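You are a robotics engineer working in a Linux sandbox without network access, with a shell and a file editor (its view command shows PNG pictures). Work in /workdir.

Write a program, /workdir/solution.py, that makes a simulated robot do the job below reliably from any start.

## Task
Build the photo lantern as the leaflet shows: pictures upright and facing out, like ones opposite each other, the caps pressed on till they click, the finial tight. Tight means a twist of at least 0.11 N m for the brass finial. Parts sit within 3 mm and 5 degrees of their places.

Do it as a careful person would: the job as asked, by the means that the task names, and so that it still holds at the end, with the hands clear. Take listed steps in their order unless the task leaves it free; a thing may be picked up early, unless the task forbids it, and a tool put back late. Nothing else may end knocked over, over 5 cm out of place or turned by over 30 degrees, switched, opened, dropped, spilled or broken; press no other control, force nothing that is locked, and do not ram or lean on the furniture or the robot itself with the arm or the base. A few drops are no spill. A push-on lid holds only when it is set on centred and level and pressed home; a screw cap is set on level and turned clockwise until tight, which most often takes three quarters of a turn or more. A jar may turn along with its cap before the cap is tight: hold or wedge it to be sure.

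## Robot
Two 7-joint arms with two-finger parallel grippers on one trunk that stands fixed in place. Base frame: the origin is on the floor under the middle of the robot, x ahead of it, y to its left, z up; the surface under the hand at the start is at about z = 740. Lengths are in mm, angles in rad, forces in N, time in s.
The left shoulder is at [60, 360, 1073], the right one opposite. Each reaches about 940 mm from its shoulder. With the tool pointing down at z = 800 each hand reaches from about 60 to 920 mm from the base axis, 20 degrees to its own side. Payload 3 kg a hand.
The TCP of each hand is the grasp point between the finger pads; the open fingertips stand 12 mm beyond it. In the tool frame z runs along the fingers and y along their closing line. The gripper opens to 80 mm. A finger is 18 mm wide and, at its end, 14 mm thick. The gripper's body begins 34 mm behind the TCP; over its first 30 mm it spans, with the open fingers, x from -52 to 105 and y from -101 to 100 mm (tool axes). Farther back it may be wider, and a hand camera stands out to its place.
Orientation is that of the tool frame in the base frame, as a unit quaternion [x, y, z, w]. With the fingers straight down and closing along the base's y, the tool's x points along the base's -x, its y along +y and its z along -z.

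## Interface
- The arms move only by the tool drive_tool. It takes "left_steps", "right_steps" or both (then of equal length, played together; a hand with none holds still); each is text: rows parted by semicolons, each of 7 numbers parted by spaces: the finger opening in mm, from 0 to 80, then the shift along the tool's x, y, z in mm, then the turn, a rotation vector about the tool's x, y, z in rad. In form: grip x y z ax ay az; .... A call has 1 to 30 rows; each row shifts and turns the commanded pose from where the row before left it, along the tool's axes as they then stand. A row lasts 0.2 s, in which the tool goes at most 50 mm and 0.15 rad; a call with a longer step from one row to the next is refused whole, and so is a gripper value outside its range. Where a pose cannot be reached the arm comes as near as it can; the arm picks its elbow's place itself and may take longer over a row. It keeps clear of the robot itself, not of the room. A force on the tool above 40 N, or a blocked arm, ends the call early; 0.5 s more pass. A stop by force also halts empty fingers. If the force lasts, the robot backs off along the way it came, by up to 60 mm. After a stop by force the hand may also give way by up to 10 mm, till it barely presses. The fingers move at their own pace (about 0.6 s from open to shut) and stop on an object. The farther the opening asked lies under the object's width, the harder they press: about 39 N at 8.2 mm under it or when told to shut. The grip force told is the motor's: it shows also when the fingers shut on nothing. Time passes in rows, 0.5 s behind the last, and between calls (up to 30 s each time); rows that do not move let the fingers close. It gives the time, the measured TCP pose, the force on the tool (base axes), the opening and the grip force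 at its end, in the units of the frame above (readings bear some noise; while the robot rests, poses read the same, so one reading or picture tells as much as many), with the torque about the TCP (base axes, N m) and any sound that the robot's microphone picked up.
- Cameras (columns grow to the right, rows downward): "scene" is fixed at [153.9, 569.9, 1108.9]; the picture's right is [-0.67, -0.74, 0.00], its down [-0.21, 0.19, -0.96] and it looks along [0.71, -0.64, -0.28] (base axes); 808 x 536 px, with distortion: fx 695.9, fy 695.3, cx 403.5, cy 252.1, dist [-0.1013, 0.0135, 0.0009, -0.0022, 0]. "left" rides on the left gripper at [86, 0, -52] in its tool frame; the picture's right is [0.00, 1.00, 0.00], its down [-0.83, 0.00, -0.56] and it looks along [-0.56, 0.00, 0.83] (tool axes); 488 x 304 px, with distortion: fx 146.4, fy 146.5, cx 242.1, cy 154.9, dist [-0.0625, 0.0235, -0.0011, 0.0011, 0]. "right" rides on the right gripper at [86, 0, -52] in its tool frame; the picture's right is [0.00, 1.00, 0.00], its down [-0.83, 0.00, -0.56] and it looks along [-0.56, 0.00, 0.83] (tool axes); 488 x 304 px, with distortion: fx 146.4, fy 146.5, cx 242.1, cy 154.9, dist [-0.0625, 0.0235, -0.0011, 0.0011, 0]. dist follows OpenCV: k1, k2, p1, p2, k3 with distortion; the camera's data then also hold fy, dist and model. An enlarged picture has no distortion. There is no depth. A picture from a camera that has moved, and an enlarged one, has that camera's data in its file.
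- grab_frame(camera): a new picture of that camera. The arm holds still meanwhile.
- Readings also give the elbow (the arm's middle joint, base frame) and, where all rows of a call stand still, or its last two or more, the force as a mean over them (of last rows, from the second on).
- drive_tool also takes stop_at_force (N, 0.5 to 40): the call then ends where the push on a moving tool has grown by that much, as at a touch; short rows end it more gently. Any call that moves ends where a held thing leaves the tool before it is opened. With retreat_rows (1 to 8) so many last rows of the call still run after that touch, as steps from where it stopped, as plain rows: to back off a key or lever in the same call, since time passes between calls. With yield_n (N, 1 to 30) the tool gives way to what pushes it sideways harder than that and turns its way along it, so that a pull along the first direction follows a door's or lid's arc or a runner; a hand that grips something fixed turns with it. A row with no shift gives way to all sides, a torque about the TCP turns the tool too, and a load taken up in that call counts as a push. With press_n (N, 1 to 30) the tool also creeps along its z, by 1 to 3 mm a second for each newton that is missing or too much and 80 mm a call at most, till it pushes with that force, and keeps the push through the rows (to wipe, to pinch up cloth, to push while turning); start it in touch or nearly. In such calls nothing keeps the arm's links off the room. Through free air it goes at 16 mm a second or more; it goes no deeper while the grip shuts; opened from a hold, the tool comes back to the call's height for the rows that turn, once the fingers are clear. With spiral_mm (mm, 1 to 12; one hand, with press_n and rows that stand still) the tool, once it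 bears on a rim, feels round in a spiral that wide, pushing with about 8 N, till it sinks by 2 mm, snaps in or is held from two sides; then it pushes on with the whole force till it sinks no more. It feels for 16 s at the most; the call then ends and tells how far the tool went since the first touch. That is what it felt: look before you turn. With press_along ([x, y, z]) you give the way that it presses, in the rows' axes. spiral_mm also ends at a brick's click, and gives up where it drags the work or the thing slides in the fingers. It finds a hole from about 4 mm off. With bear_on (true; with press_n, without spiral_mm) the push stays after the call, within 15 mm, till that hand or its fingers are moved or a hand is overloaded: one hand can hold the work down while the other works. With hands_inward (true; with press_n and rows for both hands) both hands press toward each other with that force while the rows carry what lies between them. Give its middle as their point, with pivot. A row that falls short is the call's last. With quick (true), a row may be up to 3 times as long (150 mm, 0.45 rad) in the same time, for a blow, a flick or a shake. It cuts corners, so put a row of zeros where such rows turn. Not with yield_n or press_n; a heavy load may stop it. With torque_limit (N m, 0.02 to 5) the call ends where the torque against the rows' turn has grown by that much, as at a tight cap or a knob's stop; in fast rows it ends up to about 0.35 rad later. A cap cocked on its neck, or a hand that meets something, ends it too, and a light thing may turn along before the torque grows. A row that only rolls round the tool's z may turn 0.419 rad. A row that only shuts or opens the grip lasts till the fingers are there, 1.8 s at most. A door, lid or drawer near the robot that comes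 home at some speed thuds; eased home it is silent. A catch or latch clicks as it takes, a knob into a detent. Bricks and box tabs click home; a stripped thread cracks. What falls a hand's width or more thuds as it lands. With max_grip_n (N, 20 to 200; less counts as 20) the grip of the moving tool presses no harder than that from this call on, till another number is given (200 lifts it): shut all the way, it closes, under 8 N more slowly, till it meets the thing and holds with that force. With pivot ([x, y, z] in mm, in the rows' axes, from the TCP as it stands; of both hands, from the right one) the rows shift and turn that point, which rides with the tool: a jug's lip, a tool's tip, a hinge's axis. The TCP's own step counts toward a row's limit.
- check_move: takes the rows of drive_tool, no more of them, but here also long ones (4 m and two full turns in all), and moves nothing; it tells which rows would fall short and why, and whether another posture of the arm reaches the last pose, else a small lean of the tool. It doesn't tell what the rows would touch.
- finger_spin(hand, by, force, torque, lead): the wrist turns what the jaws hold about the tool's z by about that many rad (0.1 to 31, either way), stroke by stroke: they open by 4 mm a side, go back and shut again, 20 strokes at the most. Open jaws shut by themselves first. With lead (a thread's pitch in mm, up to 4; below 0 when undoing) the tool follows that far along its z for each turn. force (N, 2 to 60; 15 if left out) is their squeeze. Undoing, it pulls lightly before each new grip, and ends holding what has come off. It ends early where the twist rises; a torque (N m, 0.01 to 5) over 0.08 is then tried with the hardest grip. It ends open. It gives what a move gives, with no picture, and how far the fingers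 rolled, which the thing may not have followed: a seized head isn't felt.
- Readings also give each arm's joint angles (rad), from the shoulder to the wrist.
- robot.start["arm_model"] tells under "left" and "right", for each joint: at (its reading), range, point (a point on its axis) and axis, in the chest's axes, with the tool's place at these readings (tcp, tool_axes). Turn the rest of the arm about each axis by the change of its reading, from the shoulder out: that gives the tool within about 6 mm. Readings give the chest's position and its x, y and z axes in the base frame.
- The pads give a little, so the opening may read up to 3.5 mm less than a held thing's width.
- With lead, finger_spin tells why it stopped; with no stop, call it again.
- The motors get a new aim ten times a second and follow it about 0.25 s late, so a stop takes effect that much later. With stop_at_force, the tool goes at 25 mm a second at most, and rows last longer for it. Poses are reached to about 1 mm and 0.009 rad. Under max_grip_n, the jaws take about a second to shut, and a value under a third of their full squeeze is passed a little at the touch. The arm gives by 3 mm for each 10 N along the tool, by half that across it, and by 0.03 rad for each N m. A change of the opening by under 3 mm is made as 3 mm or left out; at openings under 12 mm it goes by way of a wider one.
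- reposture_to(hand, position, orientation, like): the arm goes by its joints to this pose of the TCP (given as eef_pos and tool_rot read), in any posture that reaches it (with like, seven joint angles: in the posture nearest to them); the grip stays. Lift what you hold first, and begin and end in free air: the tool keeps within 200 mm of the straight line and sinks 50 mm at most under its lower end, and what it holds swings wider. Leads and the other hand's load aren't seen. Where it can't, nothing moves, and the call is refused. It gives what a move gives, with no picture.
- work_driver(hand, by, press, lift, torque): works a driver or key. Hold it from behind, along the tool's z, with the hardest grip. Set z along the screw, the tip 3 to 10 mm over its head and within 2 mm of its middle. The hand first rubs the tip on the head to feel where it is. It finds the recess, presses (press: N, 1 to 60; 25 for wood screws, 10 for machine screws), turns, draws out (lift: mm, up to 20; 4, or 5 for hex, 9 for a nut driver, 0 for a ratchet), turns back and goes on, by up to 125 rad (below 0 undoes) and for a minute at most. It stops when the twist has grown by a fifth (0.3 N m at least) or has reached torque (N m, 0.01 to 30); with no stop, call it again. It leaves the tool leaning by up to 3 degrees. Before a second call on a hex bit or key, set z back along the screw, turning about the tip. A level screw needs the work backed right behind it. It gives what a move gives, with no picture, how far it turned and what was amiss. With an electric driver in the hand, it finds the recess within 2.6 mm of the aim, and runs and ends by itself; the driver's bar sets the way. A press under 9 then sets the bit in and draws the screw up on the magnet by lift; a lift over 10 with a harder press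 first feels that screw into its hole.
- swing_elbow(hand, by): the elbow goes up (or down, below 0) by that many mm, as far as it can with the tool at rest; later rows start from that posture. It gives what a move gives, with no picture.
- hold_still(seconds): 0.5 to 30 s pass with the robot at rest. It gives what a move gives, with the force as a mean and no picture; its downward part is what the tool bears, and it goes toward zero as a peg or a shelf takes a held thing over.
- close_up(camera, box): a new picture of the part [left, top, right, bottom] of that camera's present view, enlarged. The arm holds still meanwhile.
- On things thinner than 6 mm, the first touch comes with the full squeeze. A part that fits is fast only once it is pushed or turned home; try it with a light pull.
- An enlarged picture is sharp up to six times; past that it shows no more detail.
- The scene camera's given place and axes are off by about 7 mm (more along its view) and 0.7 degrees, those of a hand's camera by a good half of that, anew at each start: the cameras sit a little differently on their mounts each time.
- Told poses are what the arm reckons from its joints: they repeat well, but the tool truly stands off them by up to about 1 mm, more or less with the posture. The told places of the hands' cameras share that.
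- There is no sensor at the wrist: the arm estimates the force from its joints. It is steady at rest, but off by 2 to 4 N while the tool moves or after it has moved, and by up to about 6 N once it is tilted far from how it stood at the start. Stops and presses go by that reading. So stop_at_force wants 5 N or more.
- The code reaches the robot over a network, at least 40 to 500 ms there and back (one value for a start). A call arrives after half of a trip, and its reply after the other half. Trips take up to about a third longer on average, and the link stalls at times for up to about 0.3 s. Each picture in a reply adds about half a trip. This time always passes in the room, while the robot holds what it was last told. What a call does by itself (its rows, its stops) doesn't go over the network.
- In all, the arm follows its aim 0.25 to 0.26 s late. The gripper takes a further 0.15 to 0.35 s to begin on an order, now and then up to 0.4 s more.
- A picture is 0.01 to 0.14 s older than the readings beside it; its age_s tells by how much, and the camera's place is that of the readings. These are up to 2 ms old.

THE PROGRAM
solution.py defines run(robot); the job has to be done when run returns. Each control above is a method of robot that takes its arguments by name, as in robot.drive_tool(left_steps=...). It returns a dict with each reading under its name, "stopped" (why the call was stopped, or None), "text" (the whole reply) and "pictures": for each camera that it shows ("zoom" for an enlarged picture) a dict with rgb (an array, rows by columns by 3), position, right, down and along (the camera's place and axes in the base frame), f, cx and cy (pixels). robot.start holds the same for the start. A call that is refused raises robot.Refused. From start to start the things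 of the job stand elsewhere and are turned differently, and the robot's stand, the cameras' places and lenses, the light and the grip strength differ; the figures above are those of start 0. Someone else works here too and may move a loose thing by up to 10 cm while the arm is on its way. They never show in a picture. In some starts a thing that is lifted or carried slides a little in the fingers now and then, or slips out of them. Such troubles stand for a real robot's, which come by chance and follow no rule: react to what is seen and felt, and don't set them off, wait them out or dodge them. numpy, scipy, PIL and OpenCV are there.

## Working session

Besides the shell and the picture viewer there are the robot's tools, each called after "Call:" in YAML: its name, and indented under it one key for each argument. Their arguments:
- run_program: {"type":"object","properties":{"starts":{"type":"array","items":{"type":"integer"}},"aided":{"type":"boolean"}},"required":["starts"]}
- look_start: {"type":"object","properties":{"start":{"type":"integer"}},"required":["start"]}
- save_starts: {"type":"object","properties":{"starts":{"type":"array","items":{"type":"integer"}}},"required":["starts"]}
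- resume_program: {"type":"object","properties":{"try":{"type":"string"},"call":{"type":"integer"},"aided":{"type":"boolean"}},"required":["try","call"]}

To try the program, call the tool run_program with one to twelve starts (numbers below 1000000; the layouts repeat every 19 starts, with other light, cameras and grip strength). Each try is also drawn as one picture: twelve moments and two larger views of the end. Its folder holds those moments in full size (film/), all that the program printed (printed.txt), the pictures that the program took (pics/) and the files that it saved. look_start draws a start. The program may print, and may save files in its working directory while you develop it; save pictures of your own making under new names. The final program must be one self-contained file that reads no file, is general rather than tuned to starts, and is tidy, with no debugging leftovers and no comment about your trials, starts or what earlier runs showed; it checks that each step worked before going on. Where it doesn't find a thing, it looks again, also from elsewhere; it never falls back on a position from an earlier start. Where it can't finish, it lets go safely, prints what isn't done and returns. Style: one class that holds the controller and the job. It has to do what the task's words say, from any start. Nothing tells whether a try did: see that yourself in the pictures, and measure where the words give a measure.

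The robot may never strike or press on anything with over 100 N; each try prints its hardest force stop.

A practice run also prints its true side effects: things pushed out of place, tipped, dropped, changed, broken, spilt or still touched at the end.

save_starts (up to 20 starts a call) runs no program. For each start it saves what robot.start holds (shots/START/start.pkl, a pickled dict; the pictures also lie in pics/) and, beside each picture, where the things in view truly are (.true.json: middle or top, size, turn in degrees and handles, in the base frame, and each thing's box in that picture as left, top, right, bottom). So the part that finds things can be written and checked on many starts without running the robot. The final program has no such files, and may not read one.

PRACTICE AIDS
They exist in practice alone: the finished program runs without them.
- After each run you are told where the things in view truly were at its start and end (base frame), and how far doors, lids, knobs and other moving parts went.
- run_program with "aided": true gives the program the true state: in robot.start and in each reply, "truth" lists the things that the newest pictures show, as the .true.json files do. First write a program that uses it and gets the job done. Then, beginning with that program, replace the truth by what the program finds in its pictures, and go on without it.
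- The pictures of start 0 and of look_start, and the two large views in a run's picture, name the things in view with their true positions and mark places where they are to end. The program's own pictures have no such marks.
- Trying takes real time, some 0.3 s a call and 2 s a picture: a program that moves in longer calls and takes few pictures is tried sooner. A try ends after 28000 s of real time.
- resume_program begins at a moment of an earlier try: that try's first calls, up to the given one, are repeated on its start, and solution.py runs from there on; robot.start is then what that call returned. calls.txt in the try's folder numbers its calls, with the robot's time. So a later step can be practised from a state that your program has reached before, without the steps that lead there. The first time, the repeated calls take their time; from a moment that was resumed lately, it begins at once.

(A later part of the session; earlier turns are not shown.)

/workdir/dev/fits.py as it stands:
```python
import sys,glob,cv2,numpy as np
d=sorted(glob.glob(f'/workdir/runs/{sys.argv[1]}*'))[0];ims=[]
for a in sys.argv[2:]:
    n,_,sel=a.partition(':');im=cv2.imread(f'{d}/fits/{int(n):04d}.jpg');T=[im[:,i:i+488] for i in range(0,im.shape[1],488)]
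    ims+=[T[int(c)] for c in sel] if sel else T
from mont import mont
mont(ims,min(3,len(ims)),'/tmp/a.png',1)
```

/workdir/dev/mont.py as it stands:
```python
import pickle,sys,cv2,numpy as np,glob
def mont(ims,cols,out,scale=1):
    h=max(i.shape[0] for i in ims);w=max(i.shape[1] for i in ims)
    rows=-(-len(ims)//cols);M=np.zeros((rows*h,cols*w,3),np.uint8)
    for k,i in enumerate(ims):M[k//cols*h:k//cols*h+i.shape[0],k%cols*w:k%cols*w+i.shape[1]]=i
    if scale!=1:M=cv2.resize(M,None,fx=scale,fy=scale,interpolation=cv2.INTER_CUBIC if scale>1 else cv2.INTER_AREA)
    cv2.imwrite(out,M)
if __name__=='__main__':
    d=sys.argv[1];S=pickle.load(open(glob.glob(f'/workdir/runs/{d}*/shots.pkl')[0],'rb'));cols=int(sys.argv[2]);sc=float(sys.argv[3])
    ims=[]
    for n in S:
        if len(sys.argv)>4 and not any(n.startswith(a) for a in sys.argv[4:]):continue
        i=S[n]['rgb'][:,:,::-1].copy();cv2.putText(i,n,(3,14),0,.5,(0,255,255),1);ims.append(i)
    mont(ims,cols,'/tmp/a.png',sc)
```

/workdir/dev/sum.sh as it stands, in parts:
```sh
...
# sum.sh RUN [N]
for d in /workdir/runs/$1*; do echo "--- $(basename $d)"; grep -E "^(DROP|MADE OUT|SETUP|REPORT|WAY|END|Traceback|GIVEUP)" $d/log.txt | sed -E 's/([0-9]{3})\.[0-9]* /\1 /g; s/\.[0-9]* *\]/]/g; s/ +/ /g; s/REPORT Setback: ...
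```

Call:
run_program:
  starts: [164,165,166,167,168,169,170,171,172,173,174,175]

```text
start 164: the program ran to its end; ended at 42 s after 49 calls; force stops 0; side effects: none; picture: runs/050_start164/film.png
truly, at the start (base frame, mm): lantern base middle [762.0, 5.0, 804.0], turned -74.0 degrees; battery tea light middle [648.0, 155.0, 760.0], turned -162.0 degrees; diffuser tube middle [649.0, 264.0, 775.0], turned 175.0 degrees; top frame middle [692.0, -301.0, 752.0], turned -89.0 degrees; lantern roof middle [741.0, -159.0, 766.0], turned -86.0 degrees; corner post middle [838.0, -151.0, 798.0], turned -93.0 degrees; dog picture pane middle [733.0, 291.0, 791.0], turned -82.0 degrees; corner post middle [836.0, -206.0, 798.0], turned -93.0 degrees; hills picture pane middle [748.0, 180.0, 791.0], turned -82.0 degrees; corner post middle [833.0, -262.0, 798.0], turned -93.0 degrees; dog picture pane middle [837.0, 191.0, 791.0], turned -82.0 degrees; corner post middle [830.0, -318.0, 798.0], turned -93.0 degrees; hills picture pane middle [822.0, 302.0, 791.0], turned -82.0 degrees; push cap middle [581.0, 91.0, 747.0], turned 175.0 degrees; push cap middle [618.0, 72.0, 747.0], turned 161.0 degrees; push cap middle [624.0, -13.0, 747.0], turned -147.0 degrees
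truly, at the end (base frame, mm): lantern base middle [762.0, 5.0, 804.0], turned -74.0 degrees; battery tea light middle [648.0, 155.0, 760.0], turned -162.0 degrees; diffuser tube middle [649.0, 264.0, 775.0], turned 175.0 degrees; top frame middle [692.0, -301.0, 752.0], turned -89.0 degrees; lantern roof middle [741.0, -159.0, 766.0], turned -86.0 degrees; corner post middle [838.0, -151.0, 798.0], turned -93.0 degrees; dog picture pane middle [733.0, 291.0, 791.0], turned -82.0 degrees; corner post middle [836.0, -206.0, 798.0], turned -93.0 degrees; hills picture pane middle [748.0, 180.0, 791.0], turned -82.0 degrees; corner post middle [833.0, -262.0, 798.0], turned -93.0 degrees; dog picture pane middle [837.0, 191.0, 791.0], turned -82.0 degrees; corner post middle [830.0, -318.0, 798.0], turned -93.0 degrees; hills picture pane middle [822.0, 302.0, 791.0], turned -82.0 degrees; push cap middle [581.0, 91.0, 747.0], turned 175.0 degrees; push cap middle [618.0, 72.0, 747.0], turned 161.0 degrees; push cap middle [624.0, -13.0, 747.0], turned -147.0 degrees
gave up light
Not built in: 1 tube, 4 post, 2 dog, 2 hills.

start 165: the program ran to its end; ended at 1155 s after 834 calls; force stops 0; side effects: none; picture: runs/050_start165/film.png
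truly, at the start (base frame, mm): lantern base middle [708.0, 31.0, 804.0], turned -92.0 degrees; battery tea light middle [609.0, 181.0, 760.0], turned 166.0 degrees; diffuser tube middle [655.0, 266.0, 775.0], turned 161.0 degrees; top frame middle [717.0, -324.0, 752.0], turned -63.0 degrees; lantern roof middle [718.0, -104.0, 766.0], turned -76.0 degrees; corner post middle [846.0, -90.0, 798.0], turned -89.0 degrees; dog picture pane middle [743.0, 301.0, 791.0], turned -88.0 degrees; corner post middle [847.0, -146.0, 798.0], turned -89.0 degrees; hills picture pane middle [746.0, 189.0, 791.0], turned -88.0 degrees; corner post middle [848.0, -202.0, 798.0], turned -89.0 degrees; dog picture pane middle [836.0, 191.0, 791.0], turned -88.0 degrees; corner post middle [848.0, -258.0, 798.0], turned -89.0 degrees; hills picture pane middle [833.0, 303.0, 791.0], turned -88.0 degrees; push cap middle [670.0, 194.0, 747.0], turned 150.0 degrees; push cap middle [597.0, 100.0, 747.0], turned 141.0 degrees; push cap middle [583.0, 33.0, 747.0], turned 167.0 degrees
truly, at the end (base frame, mm): lantern base middle [708.0, 30.0, 804.0], turned -92.0 degrees; battery tea light middle [708.0, 30.0, 784.0], turned 150.0 degrees; diffuser tube middle [708.0, 30.0, 799.0], turned 114.0 degrees; top frame middle [717.0, -324.0, 752.0], turned -63.0 degrees; lantern roof middle [718.0, -104.0, 766.0], turned -76.0 degrees; corner post middle [755.0, 74.0, 805.0], turned -93.0 degrees; dog picture pane middle [753.0, 29.0, 807.0], turned 88.0 degrees; corner post middle [661.0, -13.0, 805.0], turned -2.0 degrees; hills picture pane middle [709.0, 76.0, 807.0], turned 178.0 degrees; corner post middle [751.0, -16.0, 805.0], turned -1.0 degrees; dog picture pane middle [663.0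, 32.0, 807.0], turned -92.0 degrees; corner post middle [664.0, 77.0, 805.0], turned 0.0 degrees; hills picture pane middle [707.0, -15.0, 807.0], turned -2.0 degrees; push cap middle [670.0, 194.0, 747.0], turned 150.0 degrees; push cap middle [597.0, 100.0, 747.0], turned 141.0 degrees; push cap middle [583.0, 33.0, 747.0], turned 167.0 degrees
The lantern is built.

start 166: the program ran to its end; ended at 1307 s after 952 calls; force stops 0; side effects: none; picture: runs/050_start166/film.png
truly, at the start (base frame, mm): lantern base middle [737.0, 7.0, 804.0], turned -88.0 degrees; battery tea light middle [648.0, 144.0, 760.0], turned -170.0 degrees; diffuser tube middle [607.0, 237.0, 775.0], turned -166.0 degrees; top frame middle [725.0, -311.0, 752.0], turned -62.0 degrees; lantern roof middle [777.0, -163.0, 766.0], turned -97.0 degrees; corner post middle [866.0, -10.0, 798.0], turned -83.0 degrees; dog picture pane middle [727.0, 260.0, 791.0], turned -90.0 degrees; corner post middle [873.0, -65.0, 798.0], turned -83.0 degrees; hills picture pane middle [728.0, 148.0, 791.0], turned -90.0 degrees; corner post middle [879.0, -121.0, 798.0], turned -83.0 degrees; dog picture pane middle [818.0, 148.0, 791.0], turned -90.0 degrees; corner post middle [886.0, -177.0, 798.0], turned -83.0 degrees; hills picture pane middle [817.0, 260.0, 791.0], turned -90.0 degrees; push cap middle [574.0, -1.0, 747.0], turned 171.0 degrees; push cap middle [629.0, 36.0, 747.0], turned 161.0 degrees; push cap middle [626.0, 82.0, 747.0], turned -151.0 degrees
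truly, at the end (base frame, mm): lantern base middle [737.0, 7.0, 804.0], turned -88.0 degrees; battery tea light middle [737.0, 7.0, 784.0], turned 117.0 degrees; diffuser tube middle [737.0, 7.0, 799.0], turned -179.0 degrees; top frame middle [725.0, -311.0, 752.0], turned -62.0 degrees; lantern roof middle [777.0, -163.0, 766.0], turned -97.0 degrees; corner post middle [780.0, 54.0, 805.0], turned -90.0 degrees; dog picture pane middle [781.0, 9.0, 807.0], turned 92.0 degrees; corner post middle [690.0, 51.0, 805.0], turned -89.0 degrees; hills picture pane middle [735.0, 53.0, 807.0], turned -177.0 degrees; corner post middle [693.0, -39.0, 805.0], turned 2.0 degrees; dog picture pane middle [691.0, 6.0, 807.0], turned -89.0 degrees; corner post middle [783.0, -36.0, 805.0], turned 3.0 degrees; hills picture pane middle [738.0, -38.0, 807.0], turned 2.0 degrees; push cap middle [574.0, -1.0, 747.0], turned 171.0 degrees; push cap middle [629.0, 36.0, 747.0], turned 161.0 degrees; push cap middle [626.0, 82.0, 747.0], turned -151.0 degrees
The lantern is built.

start 167: the program ran to its end; ended at 2493 s after 2234 calls; force stops 0; side effects: none; picture: runs/050_start167/film.png
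truly, at the start (base frame, mm): lantern base middle [766.0, 2.0, 804.0], turned -86.0 degrees; battery tea light middle [707.0, 170.0, 760.0], turned -144.0 degrees; diffuser tube middle [682.0, 282.0, 775.0], turned 175.0 degrees; top frame middle [676.0, -261.0, 752.0], turned -112.0 degrees; lantern roof middle [740.0, -128.0, 766.0], turned -90.0 degrees; corner post middle [859.0, -155.0, 798.0], turned -99.0 degrees; dog picture pane middle [810.0, 262.0, 791.0], turned -97.0 degrees; corner post middle [851.0, -211.0, 798.0], turned -99.0 degrees; hills picture pane middle [797.0, 151.0, 791.0], turned -97.0 degrees; corner post middle [842.0, -266.0, 798.0], turned -99.0 degrees; dog picture pane middle [887.0, 140.0, 791.0], turned -97.0 degrees; corner post middle [834.0, -321.0, 798.0], turned -99.0 degrees; hills picture pane middle [900.0, 252.0, 791.0], turned -97.0 degrees; push cap middle [701.0, 107.0, 747.0], turned 145.0 degrees; push cap middle [651.0, 82.0, 747.0], turned 164.0 degrees; push cap middle [656.0, -5.0, 747.0], turned 153.0 degrees
truly, at the end (base frame, mm): lantern base middle [766.0, 2.0, 804.0], turned -86.0 degrees; battery tea light middle [766.0, 2.0, 784.0], turned -95.0 degrees; diffuser tube middle [767.0, 2.0, 799.0], turned -136.0 degrees; top frame middle [676.0, -261.0, 752.0], turned -112.0 degrees; lantern roof middle [740.0, -128.0, 766.0], turned -90.0 degrees; corner post middle [808.0, 50.0, 805.0], turned -87.0 degrees; dog picture pane middle [811.0, 5.0, 807.0], turned 94.0 degrees; corner post middle [815.0, -39.0, 805.0], turned -86.0 degrees; hills picture pane middle [763.0, 47.0, 807.0], turned -176.0 degrees; corner post middle [724.0, -46.0, 805.0], turned 4.0 degrees; dog picture pane middle [793.0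, 155.0, 758.0], turned -7.0 degrees; corner post middle [718.0, 44.0, 805.0], turned 4.0 degrees; hills picture pane middle [770.0, -43.0, 807.0], turned 4.0 degrees; push cap middle [701.0, 107.0, 747.0], turned 145.0 degrees; push cap middle [651.0, 82.0, 747.0], turned 164.0 degrees; push cap middle [656.0, -5.0, 747.0], turned 153.0 degrees
gave up dog
The lantern is built.

start 168: the program ran to its end; ended at 2107 s after 1643 calls; force stops 0; side effects: none; picture: runs/050_start168/film.png
truly, at the start (base frame, mm): lantern base middle [759.0, -2.0, 804.0], turned -94.0 degrees; battery tea light middle [626.0, 158.0, 760.0], turned 173.0 degrees; diffuser tube middle [627.0, 291.0, 775.0], turned -168.0 degrees; top frame middle [671.0, -270.0, 752.0], turned -89.0 degrees; lantern roof middle [754.0, -137.0, 766.0], turned -87.0 degrees; corner post middle [884.0, -129.0, 798.0], turned -103.0 degrees; dog picture pane middle [807.0, 310.0, 791.0], turned -119.0 degrees; corner post middle [872.0, -183.0, 798.0], turned -103.0 degrees; hills picture pane middle [752.0, 212.0, 791.0], turned -119.0 degrees; corner post middle [859.0, -238.0, 798.0], turned -103.0 degrees; dog picture pane middle [830.0, 168.0, 791.0], turned -119.0 degrees; corner post middle [846.0, -292.0, 798.0], turned -103.0 degrees; hills picture pane middle [885.0, 266.0, 791.0], turned -119.0 degrees; push cap middle [661.0, 10.0, 747.0], turned 167.0 degrees; push cap middle [603.0, 43.0, 747.0], turned -175.0 degrees; push cap middle [643.0, 89.0, 747.0], turned 168.0 degrees
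truly, at the end (base frame, mm): lantern base middle [759.0, -3.0, 804.0], turned -94.0 degrees; battery tea light middle [759.0, -3.0, 784.0], turned -146.0 degrees; diffuser tube middle [760.0, -3.0, 799.0], turned -127.0 degrees; top frame middle [671.0, -270.0, 752.0], turned -89.0 degrees; lantern roof middle [750.0, -134.0, 766.0], turned -86.0 degrees; corner post middle [807.0, 39.0, 805.0], turned 176.0 degrees; dog picture pane middle [715.0, 1.0, 807.0], turned -94.0 degrees; corner post middle [711.0, -44.0, 805.0], turned 177.0 degrees; hills picture pane middle [756.0, -47.0, 807.0], turned -4.0 degrees; corner post middle [801.0, -50.0, 805.0], turned -94.0 degrees; dog picture pane middle [804.0, -5.0, 807.0], turned 86.0 degrees; corner post middle [718.0, 45.0, 805.0], turned -4.0 degrees; hills picture pane middle [762.0, 42.0, 807.0], turned 176.0 degrees; push cap middle [661.0, 10.0, 747.0], turned 167.0 degrees; push cap middle [603.0, 43.0, 747.0], turned -175.0 degrees; push cap middle [643.0, 89.0, 747.0], turned 168.0 degrees
The lantern is built.

start 169: the program ran to its end; ended at 1790 s after 1459 calls; force stops 0; side effects: none; picture: runs/050_start169/film.png
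truly, at the start (base frame, mm): lantern base middle [709.0, 45.0, 804.0], turned -96.0 degrees; battery tea light middle [644.0, 169.0, 760.0], turned 169.0 degrees; diffuser tube middle [666.0, 268.0, 775.0], turned -170.0 degrees; top frame middle [701.0, -263.0, 752.0], turned -86.0 degrees; lantern roof middle [732.0, -120.0, 766.0], turned -91.0 degrees; corner post middle [839.0, -171.0, 798.0], turned -88.0 degrees; dog picture pane middle [782.0, 308.0, 791.0], turned -80.0 degrees; corner post middle [840.0, -227.0, 798.0], turned -88.0 degrees; hills picture pane middle [802.0, 198.0, 791.0], turned -80.0 degrees; corner post middle [842.0, -283.0, 798.0], turned -88.0 degrees; dog picture pane middle [891.0, 214.0, 791.0], turned -80.0 degrees; corner post middle [844.0, -339.0, 798.0], turned -88.0 degrees; hills picture pane middle [871.0, 324.0, 791.0], turned -80.0 degrees; push cap middle [723.0, 148.0, 747.0], turned -162.0 degrees; push cap middle [576.0, 73.0, 747.0], turned -174.0 degrees; push cap middle [610.0, 72.0, 747.0], turned 163.0 degrees
truly, at the end (base frame, mm): lantern base middle [709.0, 45.0, 804.0], turned -96.0 degrees; battery tea light middle [710.0, 44.0, 784.0], turned 176.0 degrees; diffuser tube middle [709.0, 45.0, 799.0], turned 169.0 degrees; top frame middle [701.0, -263.0, 752.0], turned -86.0 degrees; lantern roof middle [732.0, -120.0, 766.0], turned -91.0 degrees; corner post middle [758.0, 85.0, 805.0], turned -95.0 degrees; dog picture pane middle [754.0, 40.0, 807.0], turned 84.0 degrees; corner post middle [749.0, -4.0, 805.0], turned -6.0 degrees; hills picture pane middle [706.0, 0.0, 807.0], turned -5.0 degrees; corner post middle [660.0, 5.0, 805.0], turned -6.0 degrees; dog picture pane middle [664.0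, 49.0, 807.0], turned -96.0 degrees; corner post middle [668.0, 94.0, 805.0], turned -6.0 degrees; hills picture pane middle [714.0, 89.0, 807.0], turned 174.0 degrees; push cap middle [723.0, 148.0, 747.0], turned -162.0 degrees; push cap middle [576.0, 73.0, 747.0], turned -174.0 degrees; push cap middle [610.0, 72.0, 747.0], turned 163.0 degrees
The lantern is built.

start 170: the program ran to its end; ended at 2390 s after 1480 calls; force stops 0; side effects: none; picture: runs/050_start170/film.png
truly, at the start (base frame, mm): lantern base middle [731.0, 38.0, 804.0], turned -87.0 degrees; battery tea light middle [635.0, 167.0, 760.0], turned -175.0 degrees; diffuser tube middle [635.0, 256.0, 775.0], turned -168.0 degrees; top frame middle [770.0, -305.0, 752.0], turned -97.0 degrees; lantern roof middle [760.0, -102.0, 766.0], turned -97.0 degrees; corner post middle [882.0, -37.0, 798.0], turned -86.0 degrees; dog picture pane middle [761.0, 327.0, 791.0], turned -103.0 degrees; corner post middle [886.0, -93.0, 798.0], turned -86.0 degrees; hills picture pane middle [735.0, 218.0, 791.0], turned -103.0 degrees; corner post middle [890.0, -148.0, 798.0], turned -86.0 degrees; dog picture pane middle [823.0, 197.0, 791.0], turned -103.0 degrees; corner post middle [894.0, -204.0, 798.0], turned -86.0 degrees; hills picture pane middle [849.0, 306.0, 791.0], turned -103.0 degrees; push cap middle [630.0, 112.0, 747.0], turned 175.0 degrees; push cap middle [636.0, 29.0, 747.0], turned -176.0 degrees; push cap middle [630.0, -113.0, 747.0], turned -168.0 degrees
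truly, at the end (base frame, mm): lantern base middle [768.0, -23.0, 804.0], turned -99.0 degrees; battery tea light middle [768.0, -23.0, 784.0], turned 130.0 degrees; diffuser tube middle [767.0, -22.0, 799.0], turned 167.0 degrees; top frame middle [770.0, -305.0, 752.0], turned -97.0 degrees; lantern roof middle [639.0, -220.0, 766.0], turned -97.0 degrees; corner post middle [805.0, -74.0, 805.0], turned -10.0 degrees; dog picture pane middle [812.0, -30.0, 807.0], turned 80.0 degrees; corner post middle [820.0, 14.0, 805.0], turned -95.0 degrees; hills picture pane middle [777.0, 15.0, 803.0], turned 48.0 degrees; corner post middle [716.0, -60.0, 805.0], turned -9.0 degrees; dog picture pane middle [723.0, -15.0, 807.0], turned -100.0 degrees; corner post middle [731.0, 28.0, 805.0], turned -100.0 degrees; hills picture pane middle [760.0, -67.0, 807.0], turned -10.0 degrees; push cap middle [661.0, 280.0, 747.0], turned -155.0 degrees; push cap middle [620.0, 320.0, 747.0], turned 139.0 degrees; push cap middle [630.0, -113.0, 747.0], turned -168.0 degrees
gave up hills
The lantern is built.

start 171: the program ran to its end; ended at 657 s after 568 calls; force stops 0; side effects: none; picture: runs/050_start171/film.png
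truly, at the start (base frame, mm): lantern base middle [760.0, 23.0, 804.0], turned -94.0 degrees; battery tea light middle [678.0, 147.0, 760.0], turned -170.0 degrees; diffuser tube middle [638.0, 288.0, 775.0], turned -160.0 degrees; top frame middle [718.0, -317.0, 752.0], turned -74.0 degrees; lantern roof middle [755.0, -146.0, 766.0], turned -112.0 degrees; corner post middle [868.0, -92.0, 798.0], turned -87.0 degrees; dog picture pane middle [747.0, 311.0, 791.0], turned -89.0 degrees; corner post middle [871.0, -148.0, 798.0], turned -87.0 degrees; hills picture pane middle [749.0, 199.0, 791.0], turned -89.0 degrees; corner post middle [873.0, -204.0, 798.0], turned -87.0 degrees; dog picture pane middle [839.0, 200.0, 791.0], turned -89.0 degrees; corner post middle [876.0, -260.0, 798.0], turned -87.0 degrees; hills picture pane middle [837.0, 312.0, 791.0], turned -89.0 degrees; push cap middle [650.0, 65.0, 747.0], turned 170.0 degrees; push cap middle [603.0, 85.0, 747.0], turned 170.0 degrees; push cap middle [641.0, -40.0, 747.0], turned 147.0 degrees
truly, at the end (base frame, mm): lantern base middle [746.0, 64.0, 804.0], turned -90.0 degrees; battery tea light middle [747.0, 63.0, 784.0], turned 115.0 degrees; diffuser tube middle [747.0, 63.0, 799.0], turned 170.0 degrees; top frame middle [718.0, -317.0, 752.0], turned -74.0 degrees; lantern roof middle [755.0, -146.0, 766.0], turned -112.0 degrees; corner post middle [956.0, -35.0, 749.0], turned -151.0 degrees; dog picture pane middle [747.0, 311.0, 791.0], turned -89.0 degrees; corner post middle [791.0, 19.0, 805.0], turned -4.0 degrees; hills picture pane middle [749.0, 199.0, 791.0], turned -89.0 degrees; corner post middle [701.0, 20.0, 805.0], turned 0.0 degrees; dog picture pane middle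 [839.0, 200.0, 791.0], turned -89.0 degrees; corner post middle [701.0, 109.0, 805.0], turned -91.0 degrees; hills picture pane middle [837.0, 312.0, 791.0], turned -89.0 degrees; push cap middle [650.0, 65.0, 747.0], turned 170.0 degrees; push cap middle [603.0, 85.0, 747.0], turned 170.0 degrees; push cap middle [641.0, -40.0, 747.0], turned 147.0 degrees
gave up post
Not built in: 2 dog, 2 hills.

start 172: the program ran to its end; ended at 205 s after 207 calls; force stops 0; side effects: none; picture: runs/050_start172/film.png
truly, at the start (base frame, mm): lantern base middle [719.0, 31.0, 804.0], turned -91.0 degrees; battery tea light middle [605.0, 171.0, 760.0], turned -166.0 degrees; diffuser tube middle [651.0, 264.0, 775.0], turned -147.0 degrees; top frame middle [745.0, -329.0, 752.0], turned -99.0 degrees; lantern roof middle [724.0, -103.0, 766.0], turned -96.0 degrees; corner post middle [857.0, -5.0, 798.0], turned -81.0 degrees; dog picture pane middle [751.0, 344.0, 791.0], turned -88.0 degrees; corner post middle [866.0, -60.0, 798.0], turned -81.0 degrees; hills picture pane middle [755.0, 232.0, 791.0], turned -88.0 degrees; corner post middle [875.0, -115.0, 798.0], turned -81.0 degrees; dog picture pane middle [845.0, 235.0, 791.0], turned -88.0 degrees; corner post middle [884.0, -170.0, 798.0], turned -81.0 degrees; hills picture pane middle [841.0, 347.0, 791.0], turned -88.0 degrees; push cap middle [597.0, 77.0, 747.0], turned -161.0 degrees; push cap middle [597.0, 117.0, 747.0], turned 177.0 degrees; push cap middle [596.0, -10.0, 747.0], turned -177.0 degrees
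truly, at the end (base frame, mm): lantern base middle [719.0, 31.0, 804.0], turned -91.0 degrees; battery tea light middle [605.0, 171.0, 760.0], turned -166.0 degrees; diffuser tube middle [651.0, 264.0, 775.0], turned -147.0 degrees; top frame middle [745.0, -329.0, 752.0], turned -99.0 degrees; lantern roof middle [724.0, -103.0, 766.0], turned -96.0 degrees; corner post middle [857.0, -5.0, 798.0], turned -81.0 degrees; dog picture pane middle [751.0, 344.0, 791.0], turned -88.0 degrees; corner post middle [866.0, -60.0, 798.0], turned -81.0 degrees; hills picture pane middle [755.0, 232.0, 791.0], turned -88.0 degrees; corner post middle [875.0, -115.0, 798.0], turned -81.0 degrees; dog picture pane middle [845.0, 235.0, 791.0], turned -88.0 degrees; corner post middle [884.0, -170.0, 798.0], turned -81.0 degrees; hills picture pane middle [841.0, 347.0, 791.0], turned -88.0 degrees; push cap middle [597.0, 77.0, 747.0], turned -161.0 degrees; push cap middle [597.0, 117.0, 747.0], turned 177.0 degrees; push cap middle [596.0, -10.0, 747.0], turned -177.0 degrees
gave up light
Not built in: 1 tube, 4 post, 2 dog, 2 hills.

start 173: the program ran to its end; ended at 2895 s after 2064 calls; force stops 1, the hardest at 40 N; side effects: none; picture: runs/050_start173/film.png
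truly, at the start (base frame, mm): lantern base middle [714.0, 31.0, 804.0], turned -75.0 degrees; battery tea light middle [615.0, 150.0, 760.0], turned 175.0 degrees; diffuser tube middle [674.0, 252.0, 775.0], turned -149.0 degrees; top frame middle [698.0, -275.0, 752.0], turned -100.0 degrees; lantern roof middle [733.0, -156.0, 766.0], turned -90.0 degrees; corner post middle [834.0, -147.0, 798.0], turned -94.0 degrees; dog picture pane middle [764.0, 304.0, 791.0], turned -84.0 degrees; corner post middle [830.0, -203.0, 798.0], turned -94.0 degrees; hills picture pane middle [775.0, 193.0, 791.0], turned -84.0 degrees; corner post middle [826.0, -259.0, 798.0], turned -94.0 degrees; dog picture pane middle [864.0, 201.0, 791.0], turned -84.0 degrees; corner post middle [822.0, -315.0, 798.0], turned -94.0 degrees; hills picture pane middle [854.0, 313.0, 791.0], turned -84.0 degrees; push cap middle [678.0, 174.0, 747.0], turned -173.0 degrees; push cap middle [676.0, 141.0, 747.0], turned -164.0 degrees; push cap middle [672.0, -73.0, 747.0], turned -175.0 degrees
truly, at the end (base frame, mm): lantern base middle [714.0, 31.0, 804.0], turned -75.0 degrees; battery tea light middle [715.0, 31.0, 784.0], turned 160.0 degrees; diffuser tube middle [715.0, 30.0, 799.0], turned 165.0 degrees; top frame middle [698.0, -275.0, 752.0], turned -100.0 degrees; lantern roof middle [733.0, -156.0, 766.0], turned -90.0 degrees; corner post middle [769.0, -1.0, 805.0], turned -75.0 degrees; dog picture pane middle [758.0, 42.0, 807.0], turned 105.0 degrees; corner post middle [739.0, -477.0, 749.0], turned 141.0 degrees; hills picture pane middle [703.0, 74.0, 807.0], turned -164.0 degrees; corner post middle [682.0, -24.0, 805.0], turned -76.0 degrees; dog picture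 pane middle [670.0, 20.0, 807.0], turned -75.0 degrees; corner post middle [746.0, 86.0, 805.0], turned 14.0 degrees; hills picture pane middle [726.0, -13.0, 807.0], turned 15.0 degrees; push cap middle [678.0, 173.0, 747.0], turned -172.0 degrees; push cap middle [676.0, 141.0, 747.0], turned -164.0 degrees; push cap middle [672.0, -73.0, 747.0], turned -175.0 degrees
gave up post
The lantern is built.

start 174: the program ran to its end; ended at 1976 s after 1203 calls; force stops 0; side effects: none; picture: runs/050_start174/film.png
truly, at the start (base frame, mm): lantern base middle [714.0, 22.0, 804.0], turned -103.0 degrees; battery tea light middle [672.0, 150.0, 760.0], turned 176.0 degrees; diffuser tube middle [671.0, 234.0, 775.0], turned -173.0 degrees; top frame middle [689.0, -274.0, 752.0], turned -116.0 degrees; lantern roof middle [737.0, -119.0, 766.0], turned -86.0 degrees; corner post middle [906.0, -63.0, 798.0], turned -108.0 degrees; dog picture pane middle [766.0, 284.0, 791.0], turned -69.0 degrees; corner post middle [888.0, -117.0, 798.0], turned -108.0 degrees; hills picture pane middle [806.0, 179.0, 791.0], turned -69.0 degrees; corner post middle [871.0, -170.0, 798.0], turned -108.0 degrees; dog picture pane middle [890.0, 212.0, 791.0], turned -69.0 degrees; corner post middle [853.0, -223.0, 798.0], turned -108.0 degrees; hills picture pane middle [850.0, 316.0, 791.0], turned -69.0 degrees; push cap middle [601.0, 99.0, 747.0], turned 173.0 degrees; push cap middle [574.0, 38.0, 747.0], turned -175.0 degrees; push cap middle [599.0, -5.0, 747.0], turned 173.0 degrees
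truly, at the end (base frame, mm): lantern base middle [714.0, 22.0, 804.0], turned -103.0 degrees; battery tea light middle [714.0, 22.0, 784.0], turned 118.0 degrees; diffuser tube middle [714.0, 22.0, 799.0], turned 129.0 degrees; top frame middle [689.0, -274.0, 752.0], turned -115.0 degrees; lantern roof middle [728.0, -130.0, 766.0], turned -90.0 degrees; corner post middle [747.0, -32.0, 805.0], turned -103.0 degrees; dog picture pane middle [758.0, 12.0, 807.0], turned 77.0 degrees; corner post middle [660.0, -12.0, 805.0], turned 77.0 degrees; hills picture pane middle [724.0, 66.0, 807.0], turned 167.0 degrees; corner post middle [768.0, 56.0, 805.0], turned -103.0 degrees; dog picture pane middle [670.0, 32.0, 807.0], turned -103.0 degrees; corner post middle [680.0, 76.0, 805.0], turned -15.0 degrees; hills picture pane middle [705.0, -23.0, 807.0], turned -13.0 degrees; push cap middle [601.0, 99.0, 747.0], turned 173.0 degrees; push cap middle [574.0, 38.0, 747.0], turned -175.0 degrees; push cap middle [599.0, -5.0, 747.0], turned 173.0 degrees
The lantern is built.

start 175: the program ran to its end; ended at 1461 s after 1341 calls; force stops 1, the hardest at 50 N; side effects: none; picture: runs/050_start175/film.png
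truly, at the start (base frame, mm): lantern base middle [763.0, 20.0, 804.0], turned -59.0 degrees; battery tea light middle [666.0, 213.0, 760.0], turned -168.0 degrees; diffuser tube middle [658.0, 301.0, 775.0], turned 176.0 degrees; top frame middle [675.0, -298.0, 752.0], turned -82.0 degrees; lantern roof middle [707.0, -161.0, 766.0], turned -87.0 degrees; corner post middle [841.0, -159.0, 798.0], turned -96.0 degrees; dog picture pane middle [779.0, 309.0, 791.0], turned -89.0 degrees; corner post middle [835.0, -215.0, 798.0], turned -96.0 degrees; hills picture pane middle [780.0, 197.0, 791.0], turned -89.0 degrees; corner post middle [829.0, -271.0, 798.0], turned -96.0 degrees; dog picture pane middle [870.0, 198.0, 791.0], turned -89.0 degrees; corner post middle [823.0, -326.0, 798.0], turned -96.0 degrees; hills picture pane middle [869.0, 310.0, 791.0], turned -89.0 degrees; push cap middle [644.0, 91.0, 747.0], turned 162.0 degrees; push cap middle [649.0, -78.0, 747.0], turned -168.0 degrees; push cap middle [635.0, 1.0, 747.0], turned 150.0 degrees
truly, at the end (base frame, mm): lantern base middle [770.0, 28.0, 804.0], turned -68.0 degrees; battery tea light middle [771.0, 29.0, 784.0], turned 171.0 degrees; diffuser tube middle [771.0, 28.0, 799.0], turned 152.0 degrees; top frame middle [675.0, -298.0, 752.0], turned -82.0 degrees; lantern roof middle [707.0, -161.0, 766.0], turned -87.0 degrees; corner post middle [829.0, 4.0, 805.0], turned -68.0 degrees; dog picture pane middle [813.0, 46.0, 807.0], turned 112.0 degrees; corner post middle [746.0, -30.0, 805.0], turned -158.0 degrees; hills picture pane middle [754.0, 70.0, 807.0], turned -158.0 degrees; corner post middle [712.0, 53.0, 805.0], turned -67.0 degrees; dog picture pane middle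 [729.0, 12.0, 807.0], turned -68.0 degrees; corner post middle [795.0, 87.0, 805.0], turned 23.0 degrees; hills picture pane middle [787.0, -13.0, 807.0], turned 22.0 degrees; push cap middle [644.0, 91.0, 747.0], turned 162.0 degrees; push cap middle [649.0, -78.0, 747.0], turned -168.0 degrees; push cap middle [635.0, 1.0, 747.0], turned 150.0 degrees
The lantern is built.
```

```bash
cd /workdir/dev; for s in 164 172; do echo == $s; grep -E "fit|REPORT|base\?" ../runs/050_start$s/log.txt | sed -E 's/ +/ /g' | cut -c1-200 | head -30; done; grep -c "REPORT Setback: the \(base\|left\|right\)" ../runs/050*/log.txt
```

```text
== 164
 fit1 calibrate_on_fingers<get_ready 0.33 l0.36/42 l0.38/21 l0.38/21 l0.19/21 mount=[-11.71 -3.6 -16.84 0.02 -2.21 1.25]
 fit2 calibrate_on_fingers<get_ready 0.27 l0.04/23 l0.19/27 l0.30/23 l0.57/23 mount=[ 6.82 -1.78 -12.17 -0.1 0.38 -1.26]
 fit3 calibrate_on_fingers<get_ready 0.27 l0.04/23 l0.19/27 l0.30/23 l0.57/23 mount=[ 6.82 -1.78 -12.17 -0.1 0.38 -1.26]
 fit4 calibrate_on_fingers<get_ready 0.99 l1.00/27 l0.96/27 l1.00/26 l1.00/26 mount=[-1.04 1.72 -0.32 -0.52 0.37 0.1 ]
 fit5 calibrate_on_fingers<get_ready 0.99 l1.00/27 l0.96/27 l1.00/26 l1.00/26 mount=[-1.04 1.72 -0.32 -0.52 0.37 0.1 ]
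 fit6 calibrate_on_fingers<get_ready 0.99 l1.00/27 l0.96/27 l1.00/26 l1.00/26 mount=[-1.04 1.72 -0.32 -0.52 0.37 0.09]
 fit7 calibrate_on_fingers<get_ready 0.33 l0.04/27 l0.22/27 l0.70/27 l0.37/27 mount=[ 2.59 4.07 5.82 -0.29 3.04 5.45]
 fit8 calibrate_on_fingers<get_ready 0.23 l0.20/41 l0.19/31 l0.16/31 l0.39/31 mount=[-12.76 6.48 17.4 -0.09 -2.76 -0.36]
 fit9 calibrate_on_fingers<get_ready 0.31 l0.21/39 l0.24/33 l0.24/33 l0.56/32 mount=[-11. 7.53 19.86 -0.06 -2.77 0.09]
 fit10 calibrate_on_fingers<get_ready 0.36 r0.43/21 r0.30/27 r0.29/21 r0.43/21 mount=[ 6.37 -2.05 -21.13 -0.07 -0.12 -1.78]
 fit11 calibrate_on_fingers<get_ready 0.26 r0.43/42 r0.29/21 r0.14/21 r0.00/21 mount=[-11.76 -5.54 -17.28 0.4 -1.72 0.39]
 fit12 calibrate_on_fingers<get_ready 0.17 r0.17/23 r0.05/21 r0.38/21 r0.10/21 mount=[ -3.83 -13.89 -8.48 1.79 -0.85 -0.43]
 fit13 calibrate_on_fingers<get_ready 1.00 r1.00/27 r1.00/27 r1.00/27 r1.00/27 mount=[-4.67 4.41 1.74 -1.38 -3.57 -1.15]
 fit14 calibrate_on_fingers<get_ready 1.00 r1.00/27 r1.00/27 r1.00/27 r1.00/27 mount=[-4.67 4.41 1.74 -1.38 -3.58 -1.15]
 fit15 calibrate_on_fingers<get_ready 1.00 r1.00/27 r1.00/27 r1.00/27 r1.00/27 mount=[-4.67 4.41 1.74 -1.38 -3.58 -1.15]
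 fit16 calibrate_on_fingers<get_ready 0.41 r0.20/30 r0.19/27 r0.41/27 r0.85/27 mount=[-7.01 5.64 5.73 -0.93 -3.61 -3.76]
 fit17 calibrate_on_fingers<get_ready 0.24 r0.31/39 r0.13/30 r0.07/30 r0.43/30 mount=[-11.84 7.28 12.82 -0.58 -2.51 -2.79]
 fit18 calibrate_on_fingers<get_ready 0.20 r0.30/33 r0.03/33 r0.45/33 r0.00/32 mount=[ 8.64 8.75 19.34 -1.08 0.55 -0.5 ]
 base? 0.58 [761.92 5.78]
 base? 0.20 [1005.33 -122.32]
 base? 0.10 [ 847.04 -195.44]
 base? 0.08 [769.74 265.69]
 fit19 locate<calibrate_on_base 0.62 r0.33/94 r0.78/161 thing=[-1.66 -1.29 -1.31 0. 0. 2.28]
REPORT Setback: the base has moved. | call 39
REPORT Setback: reposture_to was refused: it found no way there; nothing moved. | call 40
REPORT Setback: reposture_to was refused: it found no way there; nothing moved. | call 40
REPORT Setback: reposture_to was refused: it found no way there; nothing moved. | call 40
REPORT Setback: reposture_to was refused: it found no way there; nothing moved. | call 40
REPORT Setback: reposture_to was refused: it found no way there; nothing moved. | call 40
REPORT Not built in: 1 tube, 4 post, 2 dog, 2 hills. | call 44
== 172
 fit1 calibrate_on_fingers<get_ready 0.26 l0.28/36 l0.50/18 l0.00/21 l0.29/21 mount=[ -9.86 9.86 -19.59 -2.24 -1.63 -0.02]
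 fit2 calibrate_on_fingers<get_ready 0.26 l0.24/21 l0.14/42 l0.00/21 l0.76/21 mount=[ 12.07 -10.67 -14.25 1.4 -0.19 -3.05]
 fit3 calibrate_on_fingers<get_ready 0.23 l0.29/21 l0.15/27 l0.00/21 l0.52/21 mount=[ 8.72 -10.9 -11.3 1.5 1.06 -0.33]
 fit4 calibrate_on_fingers<get_ready 0.35 l0.21/24 l0.46/28 l0.21/24 l0.50/24 mount=[ 7.53 -3.8 -4.68 0.36 -0.98 -0.62]
 fit5 calibrate_on_fingers<get_ready 0.99 l1.00/27 l1.00/27 l1.00/27 l0.96/27 mount=[-1.18 -0.26 6.18 0.49 1.38 -1.18]
 fit6 calibrate_on_fingers<get_ready 0.99 l1.00/27 l1.00/27 l1.00/27 l0.96/27 mount=[-1.18 -0.26 6.18 0.49 1.38 -1.18]
 fit7 calibrate_on_fingers<get_ready 0.99 l1.00/27 l1.00/27 l1.00/27 l0.96/27 mount=[-1.18 -0.26 6.18 0.49 1.38 -1.18]
 fit8 calibrate_on_fingers<get_ready 0.35 l0.40/30 l0.50/30 l0.23/30 l0.28/29 mount=[-0.9 7.63 11.69 -0.67 -0.55 -0.23]
 fit9 calibrate_on_fingers<get_ready 0.21 l0.09/33 l0.41/32 l0.28/32 l0.06/32 mount=[-1.33 12.8 16.14 -1.18 0.19 -0.46]
 fit10 calibrate_on_fingers<get_ready 0.19 r0.29/21 r0.19/42 r0.19/21 r0.10/21 mount=[ 13.19 -1.94 -16.39 -0.06 1.89 -0.46]
 fit11 calibrate_on_fingers<get_ready 0.30 r0.13/23 r0.29/21 r0.81/21 r0.00/21 mount=[ -3.68 -11.46 -10.43 1.35 -0.41 -0.3 ]
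 fit12 calibrate_on_fingers<get_ready 0.29 r0.32/22 r0.00/21 r0.57/21 r0.29/21 mount=[ -2.92 -9.36 -11.29 1.06 -0.86 -0.58]
 fit13 calibrate_on_fingers<get_ready 0.35 r0.52/25 r0.09/23 r0.52/23 r0.26/23 mount=[-4.24 -8.2 -8.75 0.74 -0.82 -1.34]
 fit14 calibrate_on_fingers<get_ready 1.00 r1.00/27 r1.00/27 r1.00/26 r1.00/26 mount=[ 4.17 -4.68 2.68 0.18 -1.31 3.81]
 fit15 calibrate_on_fingers<get_ready 1.00 r1.00/27 r1.00/27 r1.00/26 r1.00/26 mount=[ 4.17 -4.68 2.68 0.18 -1.31 3.81]
 fit16 calibrate_on_fingers<get_ready 0.37 r0.15/27 r0.07/27 r0.56/27 r0.70/27 mount=[ 1.29 -3. 6.52 -0.14 -0.49 -0.74]
 fit17 calibrate_on_fingers<get_ready 0.34 r0.29/31 r0.26/31 r0.17/30 r0.63/30 mount=[-2.35 4.48 15.06 -0.37 0.03 -2.06]
 fit18 calibrate_on_fingers<get_ready 0.16 r0.22/32 r0.16/32 r0.19/32 r0.06/32 mount=[ 2.9 10.85 16.37 -1.33 -1.93 -3.62]
 base? 0.63 [719.44 30.93]
 base? 0.47 [ 727.84 -313.8 ]
 base? 0.04 [787.12 312.36]
 base? 0.18 [876.66 -44.66]
 fit19 locate<calibrate_on_base 0.71 r0.75/101 r0.68/149 thing=[-3.08 0.72 -1.19 0. 0. 5.87]
REPORT Setback: the base has moved. | call 40
 fit20 calibrate_on_fingers<get_ready 0.22 l0.20/40 l0.32/19 l0.21/19 l0.16/19 mount=[-13.46 -4.54 -21. 0.08 -1.92 0.72]
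 fit21 calibrate_on_fingers<get_ready 0.29 l0.48/21 l0.30/40 l0.00/20 l0.35/20 mount=[ 14.49 -8.93 -15.96 0.71 1.37 -2.3 ]
 fit22 calibrate_on_fingers<get_ready 0.26 l0.33/21 l0.23/39 l0.00/21 l0.52/21 mount=[ 8.93 -11.03 -11.62 1.58 1.08 -0.3 ]
 fit23 calibrate_on_fingers<get_ready 0.35 l0.17/23 l0.48/27 l0.24/21 l0.48/21 mount=[ 7.53 -3.76 -4.67 0.27 -0.62 -0.64]
 fit24 calibrate_on_fingers<get_ready 1.00 l1.00/26 l1.00/24 l1.00/25 l1.00/24 mount=[-1.12 -0.26 6.17 0.54 0.98 -0.99]
 fit25 calibrate_on_fingers<get_ready 1.00 l1.00/26 l1.00/24 l1.00/25 l1.00/24 mount=[-1.12 -0.26 6.17 0.54 0.98 -0.99]
../runs/050_start164/log.txt:1
../runs/050_start165/log.txt:0
../runs/050_start166/log.txt:0
../runs/050_start167/log.txt:0
../runs/050_start168/log.txt:0
../runs/050_start169/log.txt:0
../runs/050_start170/log.txt:0
../runs/050_start171/log.txt:0
../runs/050_start172/log.txt:5
../runs/050_start173/log.txt:0
../runs/050_start174/log.txt:0
../runs/050_start175/log.txt:1
```

```bash
cd /workdir/dev; grep -vE "aim|calibrate_on_fingers<get_ready [0-9]" ../runs/050_start164/log.txt | tail -22 | sed -E 's/ +/ /g' | cut -c1-220; grep -E "locate<calibrate_on_base|REPORT Setback: the base" ../runs/050_start172/log.txt ../runs/050_start175/log.txt | sed -E 's/ +/ /g' | cut -c12-200; grep -h "locate<calibrate_on_base" ../runs/04[5-9]*/log.txt ../runs/050*/log.txt | awk '{print $3}' | sort | uniq -c | head -22 | tr '\n' ';'; python3 fits.py 050_start164 19; cp /tmp/a.png /tmp/b.png; python3 fits.py 050_start172 19; python3 -c "
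import cv2,numpy as np
cv2.imwrite('/tmp/a.png',np.vstack([cv2.imread('/tmp/b.png'),cv2.imread('/tmp/a.png')]))"
```

```text
#29 t27.8 r swing_to<travel<travel<survey<find_base<get_ready n1 p[620.2,-190.1,1030.4] F[0.7,-1.0,-0.9] Mz-0.05 w79.9/0.0 q2.16,0.37 
 base? 0.58 [761.92 5.78]
 base? 0.20 [1005.33 -122.32]
 base? 0.10 [ 847.04 -195.44]
 base? 0.08 [769.74 265.69]
#36 t31.8 r swing_to<travel<travel<calibrate_on_base<get_ready<get_ready n1 p[640.6,-92.1,997.9] F[2.1,-1.6,0.7] Mz-0.02 w79.9/0.0 q2.06,0.67 
#37 t33.1 r swing_to<travel<travel<calibrate_on_base<get_ready<get_ready n1 p[661.8,4.9,965.6] F[1.3,-1.6,1.3] Mz0.09 w79.9/0.1 q1.87,1.01 
 fit19 locate<calibrate_on_base 0.62 r0.33/94 r0.78/161 thing=[-1.66 -1.29 -1.31 0. 0. 2.28]
REPORT Setback: the base has moved. | call 39
#40 t35.0 l swing_to<travel<travel<get_ready<get_ready n1 p[545.0,260.4,1135.6] F[1.3,-0.1,0.2] Mz-0.05 w79.9/0.0 q2.21,0.21 
REPORT Setback: reposture_to was refused: it found no way there; nothing moved. | call 40
REPORT Setback: reposture_to was refused: it found no way there; nothing moved. | call 40
REPORT Setback: reposture_to was refused: it found no way there; nothing moved. | call 40
REPORT Setback: reposture_to was refused: it found no way there; nothing moved. | call 40
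GIVEUP light
REPORT Setback: reposture_to was refused: it found no way there; nothing moved. | call 40
#41 t37.1 l swing_to<travel<travel<park<leave n1 p[469.8,330.4,1240.0] F[1.0,-0.9,-0.7] Mz-0.07 w79.9/0.1 q2.10,0.07 
#42 t38.7 r swing_to<travel<travel<park<leave n1 p[641.0,-103.8,1024.4] F[1.0,-0.7,-1.3] Mz-0.15 w79.9/0.0 q2.05,0.61 
#43 t40.1 r swing_to<travel<travel<park<leave n1 p[620.5,-212.4,1082.0] F[1.8,-0.2,-1.0] Mz-0.13 w79.9/0.0 q2.07,0.30 
#44 t42.1 r swing_to<travel<travel<park<leave n1 p[599.9,-319.5,1140.3] F[1.1,-0.7,-0.8] Mz-0.12 w79.9/0.1 q1.96,0.08 
REPORT Not built in: 1 tube, 4 post, 2 dog, 2 hills. | call 44
END real 43 cpu 5
_start172/log.txt: fit19 locate<calibrate_on_base 0.71 r0.75/101 r0.68/149 thing=[-3.08 0.72 -1.19 0. 0. 5.87]
_start172/log.txt:REPORT Setback: the base has moved. | call 40
_start172/log.txt: fit38 locate<calibrate_on_base 0.71 r0.78/100 r0.66/146 thing=[-2.82 1.13 -1.7 0. 0. 7.68]
_start172/log.txt:REPORT Setback: the base has moved. | call 81
_start172/log.txt: fit57 locate<calibrate_on_base 0.61 r0.65/101 r0.57/145 thing=[-3.2 1.48 -1.55 0. 0. 7.91]
_start172/log.txt:REPORT Setback: the base has moved. | call 122
_start172/log.txt: fit76 locate<calibrate_on_base 0.66 r0.76/101 r0.58/149 thing=[-2.82 0.94 -1.69 0. 0. 8. ]
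_start172/log.txt:REPORT Setback: the base has moved. | call 163
_start172/log.txt: fit95 locate<calibrate_on_base 0.54 r0.50/101 r0.58/147 thing=[-2.57 1.87 -1.45 0. 0. 8. ]
_start172/log.txt:REPORT Setback: the base has moved. | call 204
_start175/log.txt: fit19 locate<calibrate_on_base 0.87 r0.87/62 r0.86/125 thing=[-0.92 -1.12 1.11 -0. -0. -0.49]
_start175/log.txt: fit20 locate<calibrate_on_base 0.99 r0.97/105 r1.00/186 thing=[-0.99 -0.54 -0.17 -0. -0. 0.89]
_start175/log.txt: fit21 locate<calibrate_on_base 0.99 r0.97/90 r1.00/171 thing=[-0.1 0.45 -0.1 0. -0. -0.4 ]
_start175/log.txt: fit22 locate<calibrate_on_base 0.94 r0.91/70 r0.95/149 thing=[-1.71 1.44 -0.26 0. 0. 1.58]
_start175/log.txt: fit24 locate<calibrate_on_base 0.99 l0.97/62 l1.00/130 thing=[ 1.69 0.16 0.92 -0. -0. 3.12]
_start175/log.txt: fit25 locate<calibrate_on_base 0.97 l0.92/89 l0.99/160 thing=[ 0.06 0.97 0.08 0. -0. -0.04]
_start175/log.txt: fit26 locate<calibrate_on_base 0.98 l0.97/71 l0.99/145 thing=[ 0.1 0.41 -0.05 0. -0. -0.6 ]
_start175/log.txt: fit27 locate<calibrate_on_base 0.99 l0.97/95 l1.00/179 thing=[-0.51 -0.46 -0.08 -0. -0. -0.89]
_start175/log.txt:REPORT Setback: the base is not where it was. | call 948
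      1 0.54;      1 0.61;      1 0.62;      1 0.66;      2 0.71;      2 0.77;      1 0.78;      2 0.79;      2 0.83;      2 0.86;      1 0.87;      1 0.88;      3 0.89;      1 0.90;      2 0.91;      1 0.92;      6 0.94;      2 0.95;      6 0.96;     22 0.97;     48 0.98;     90 0.99;
```

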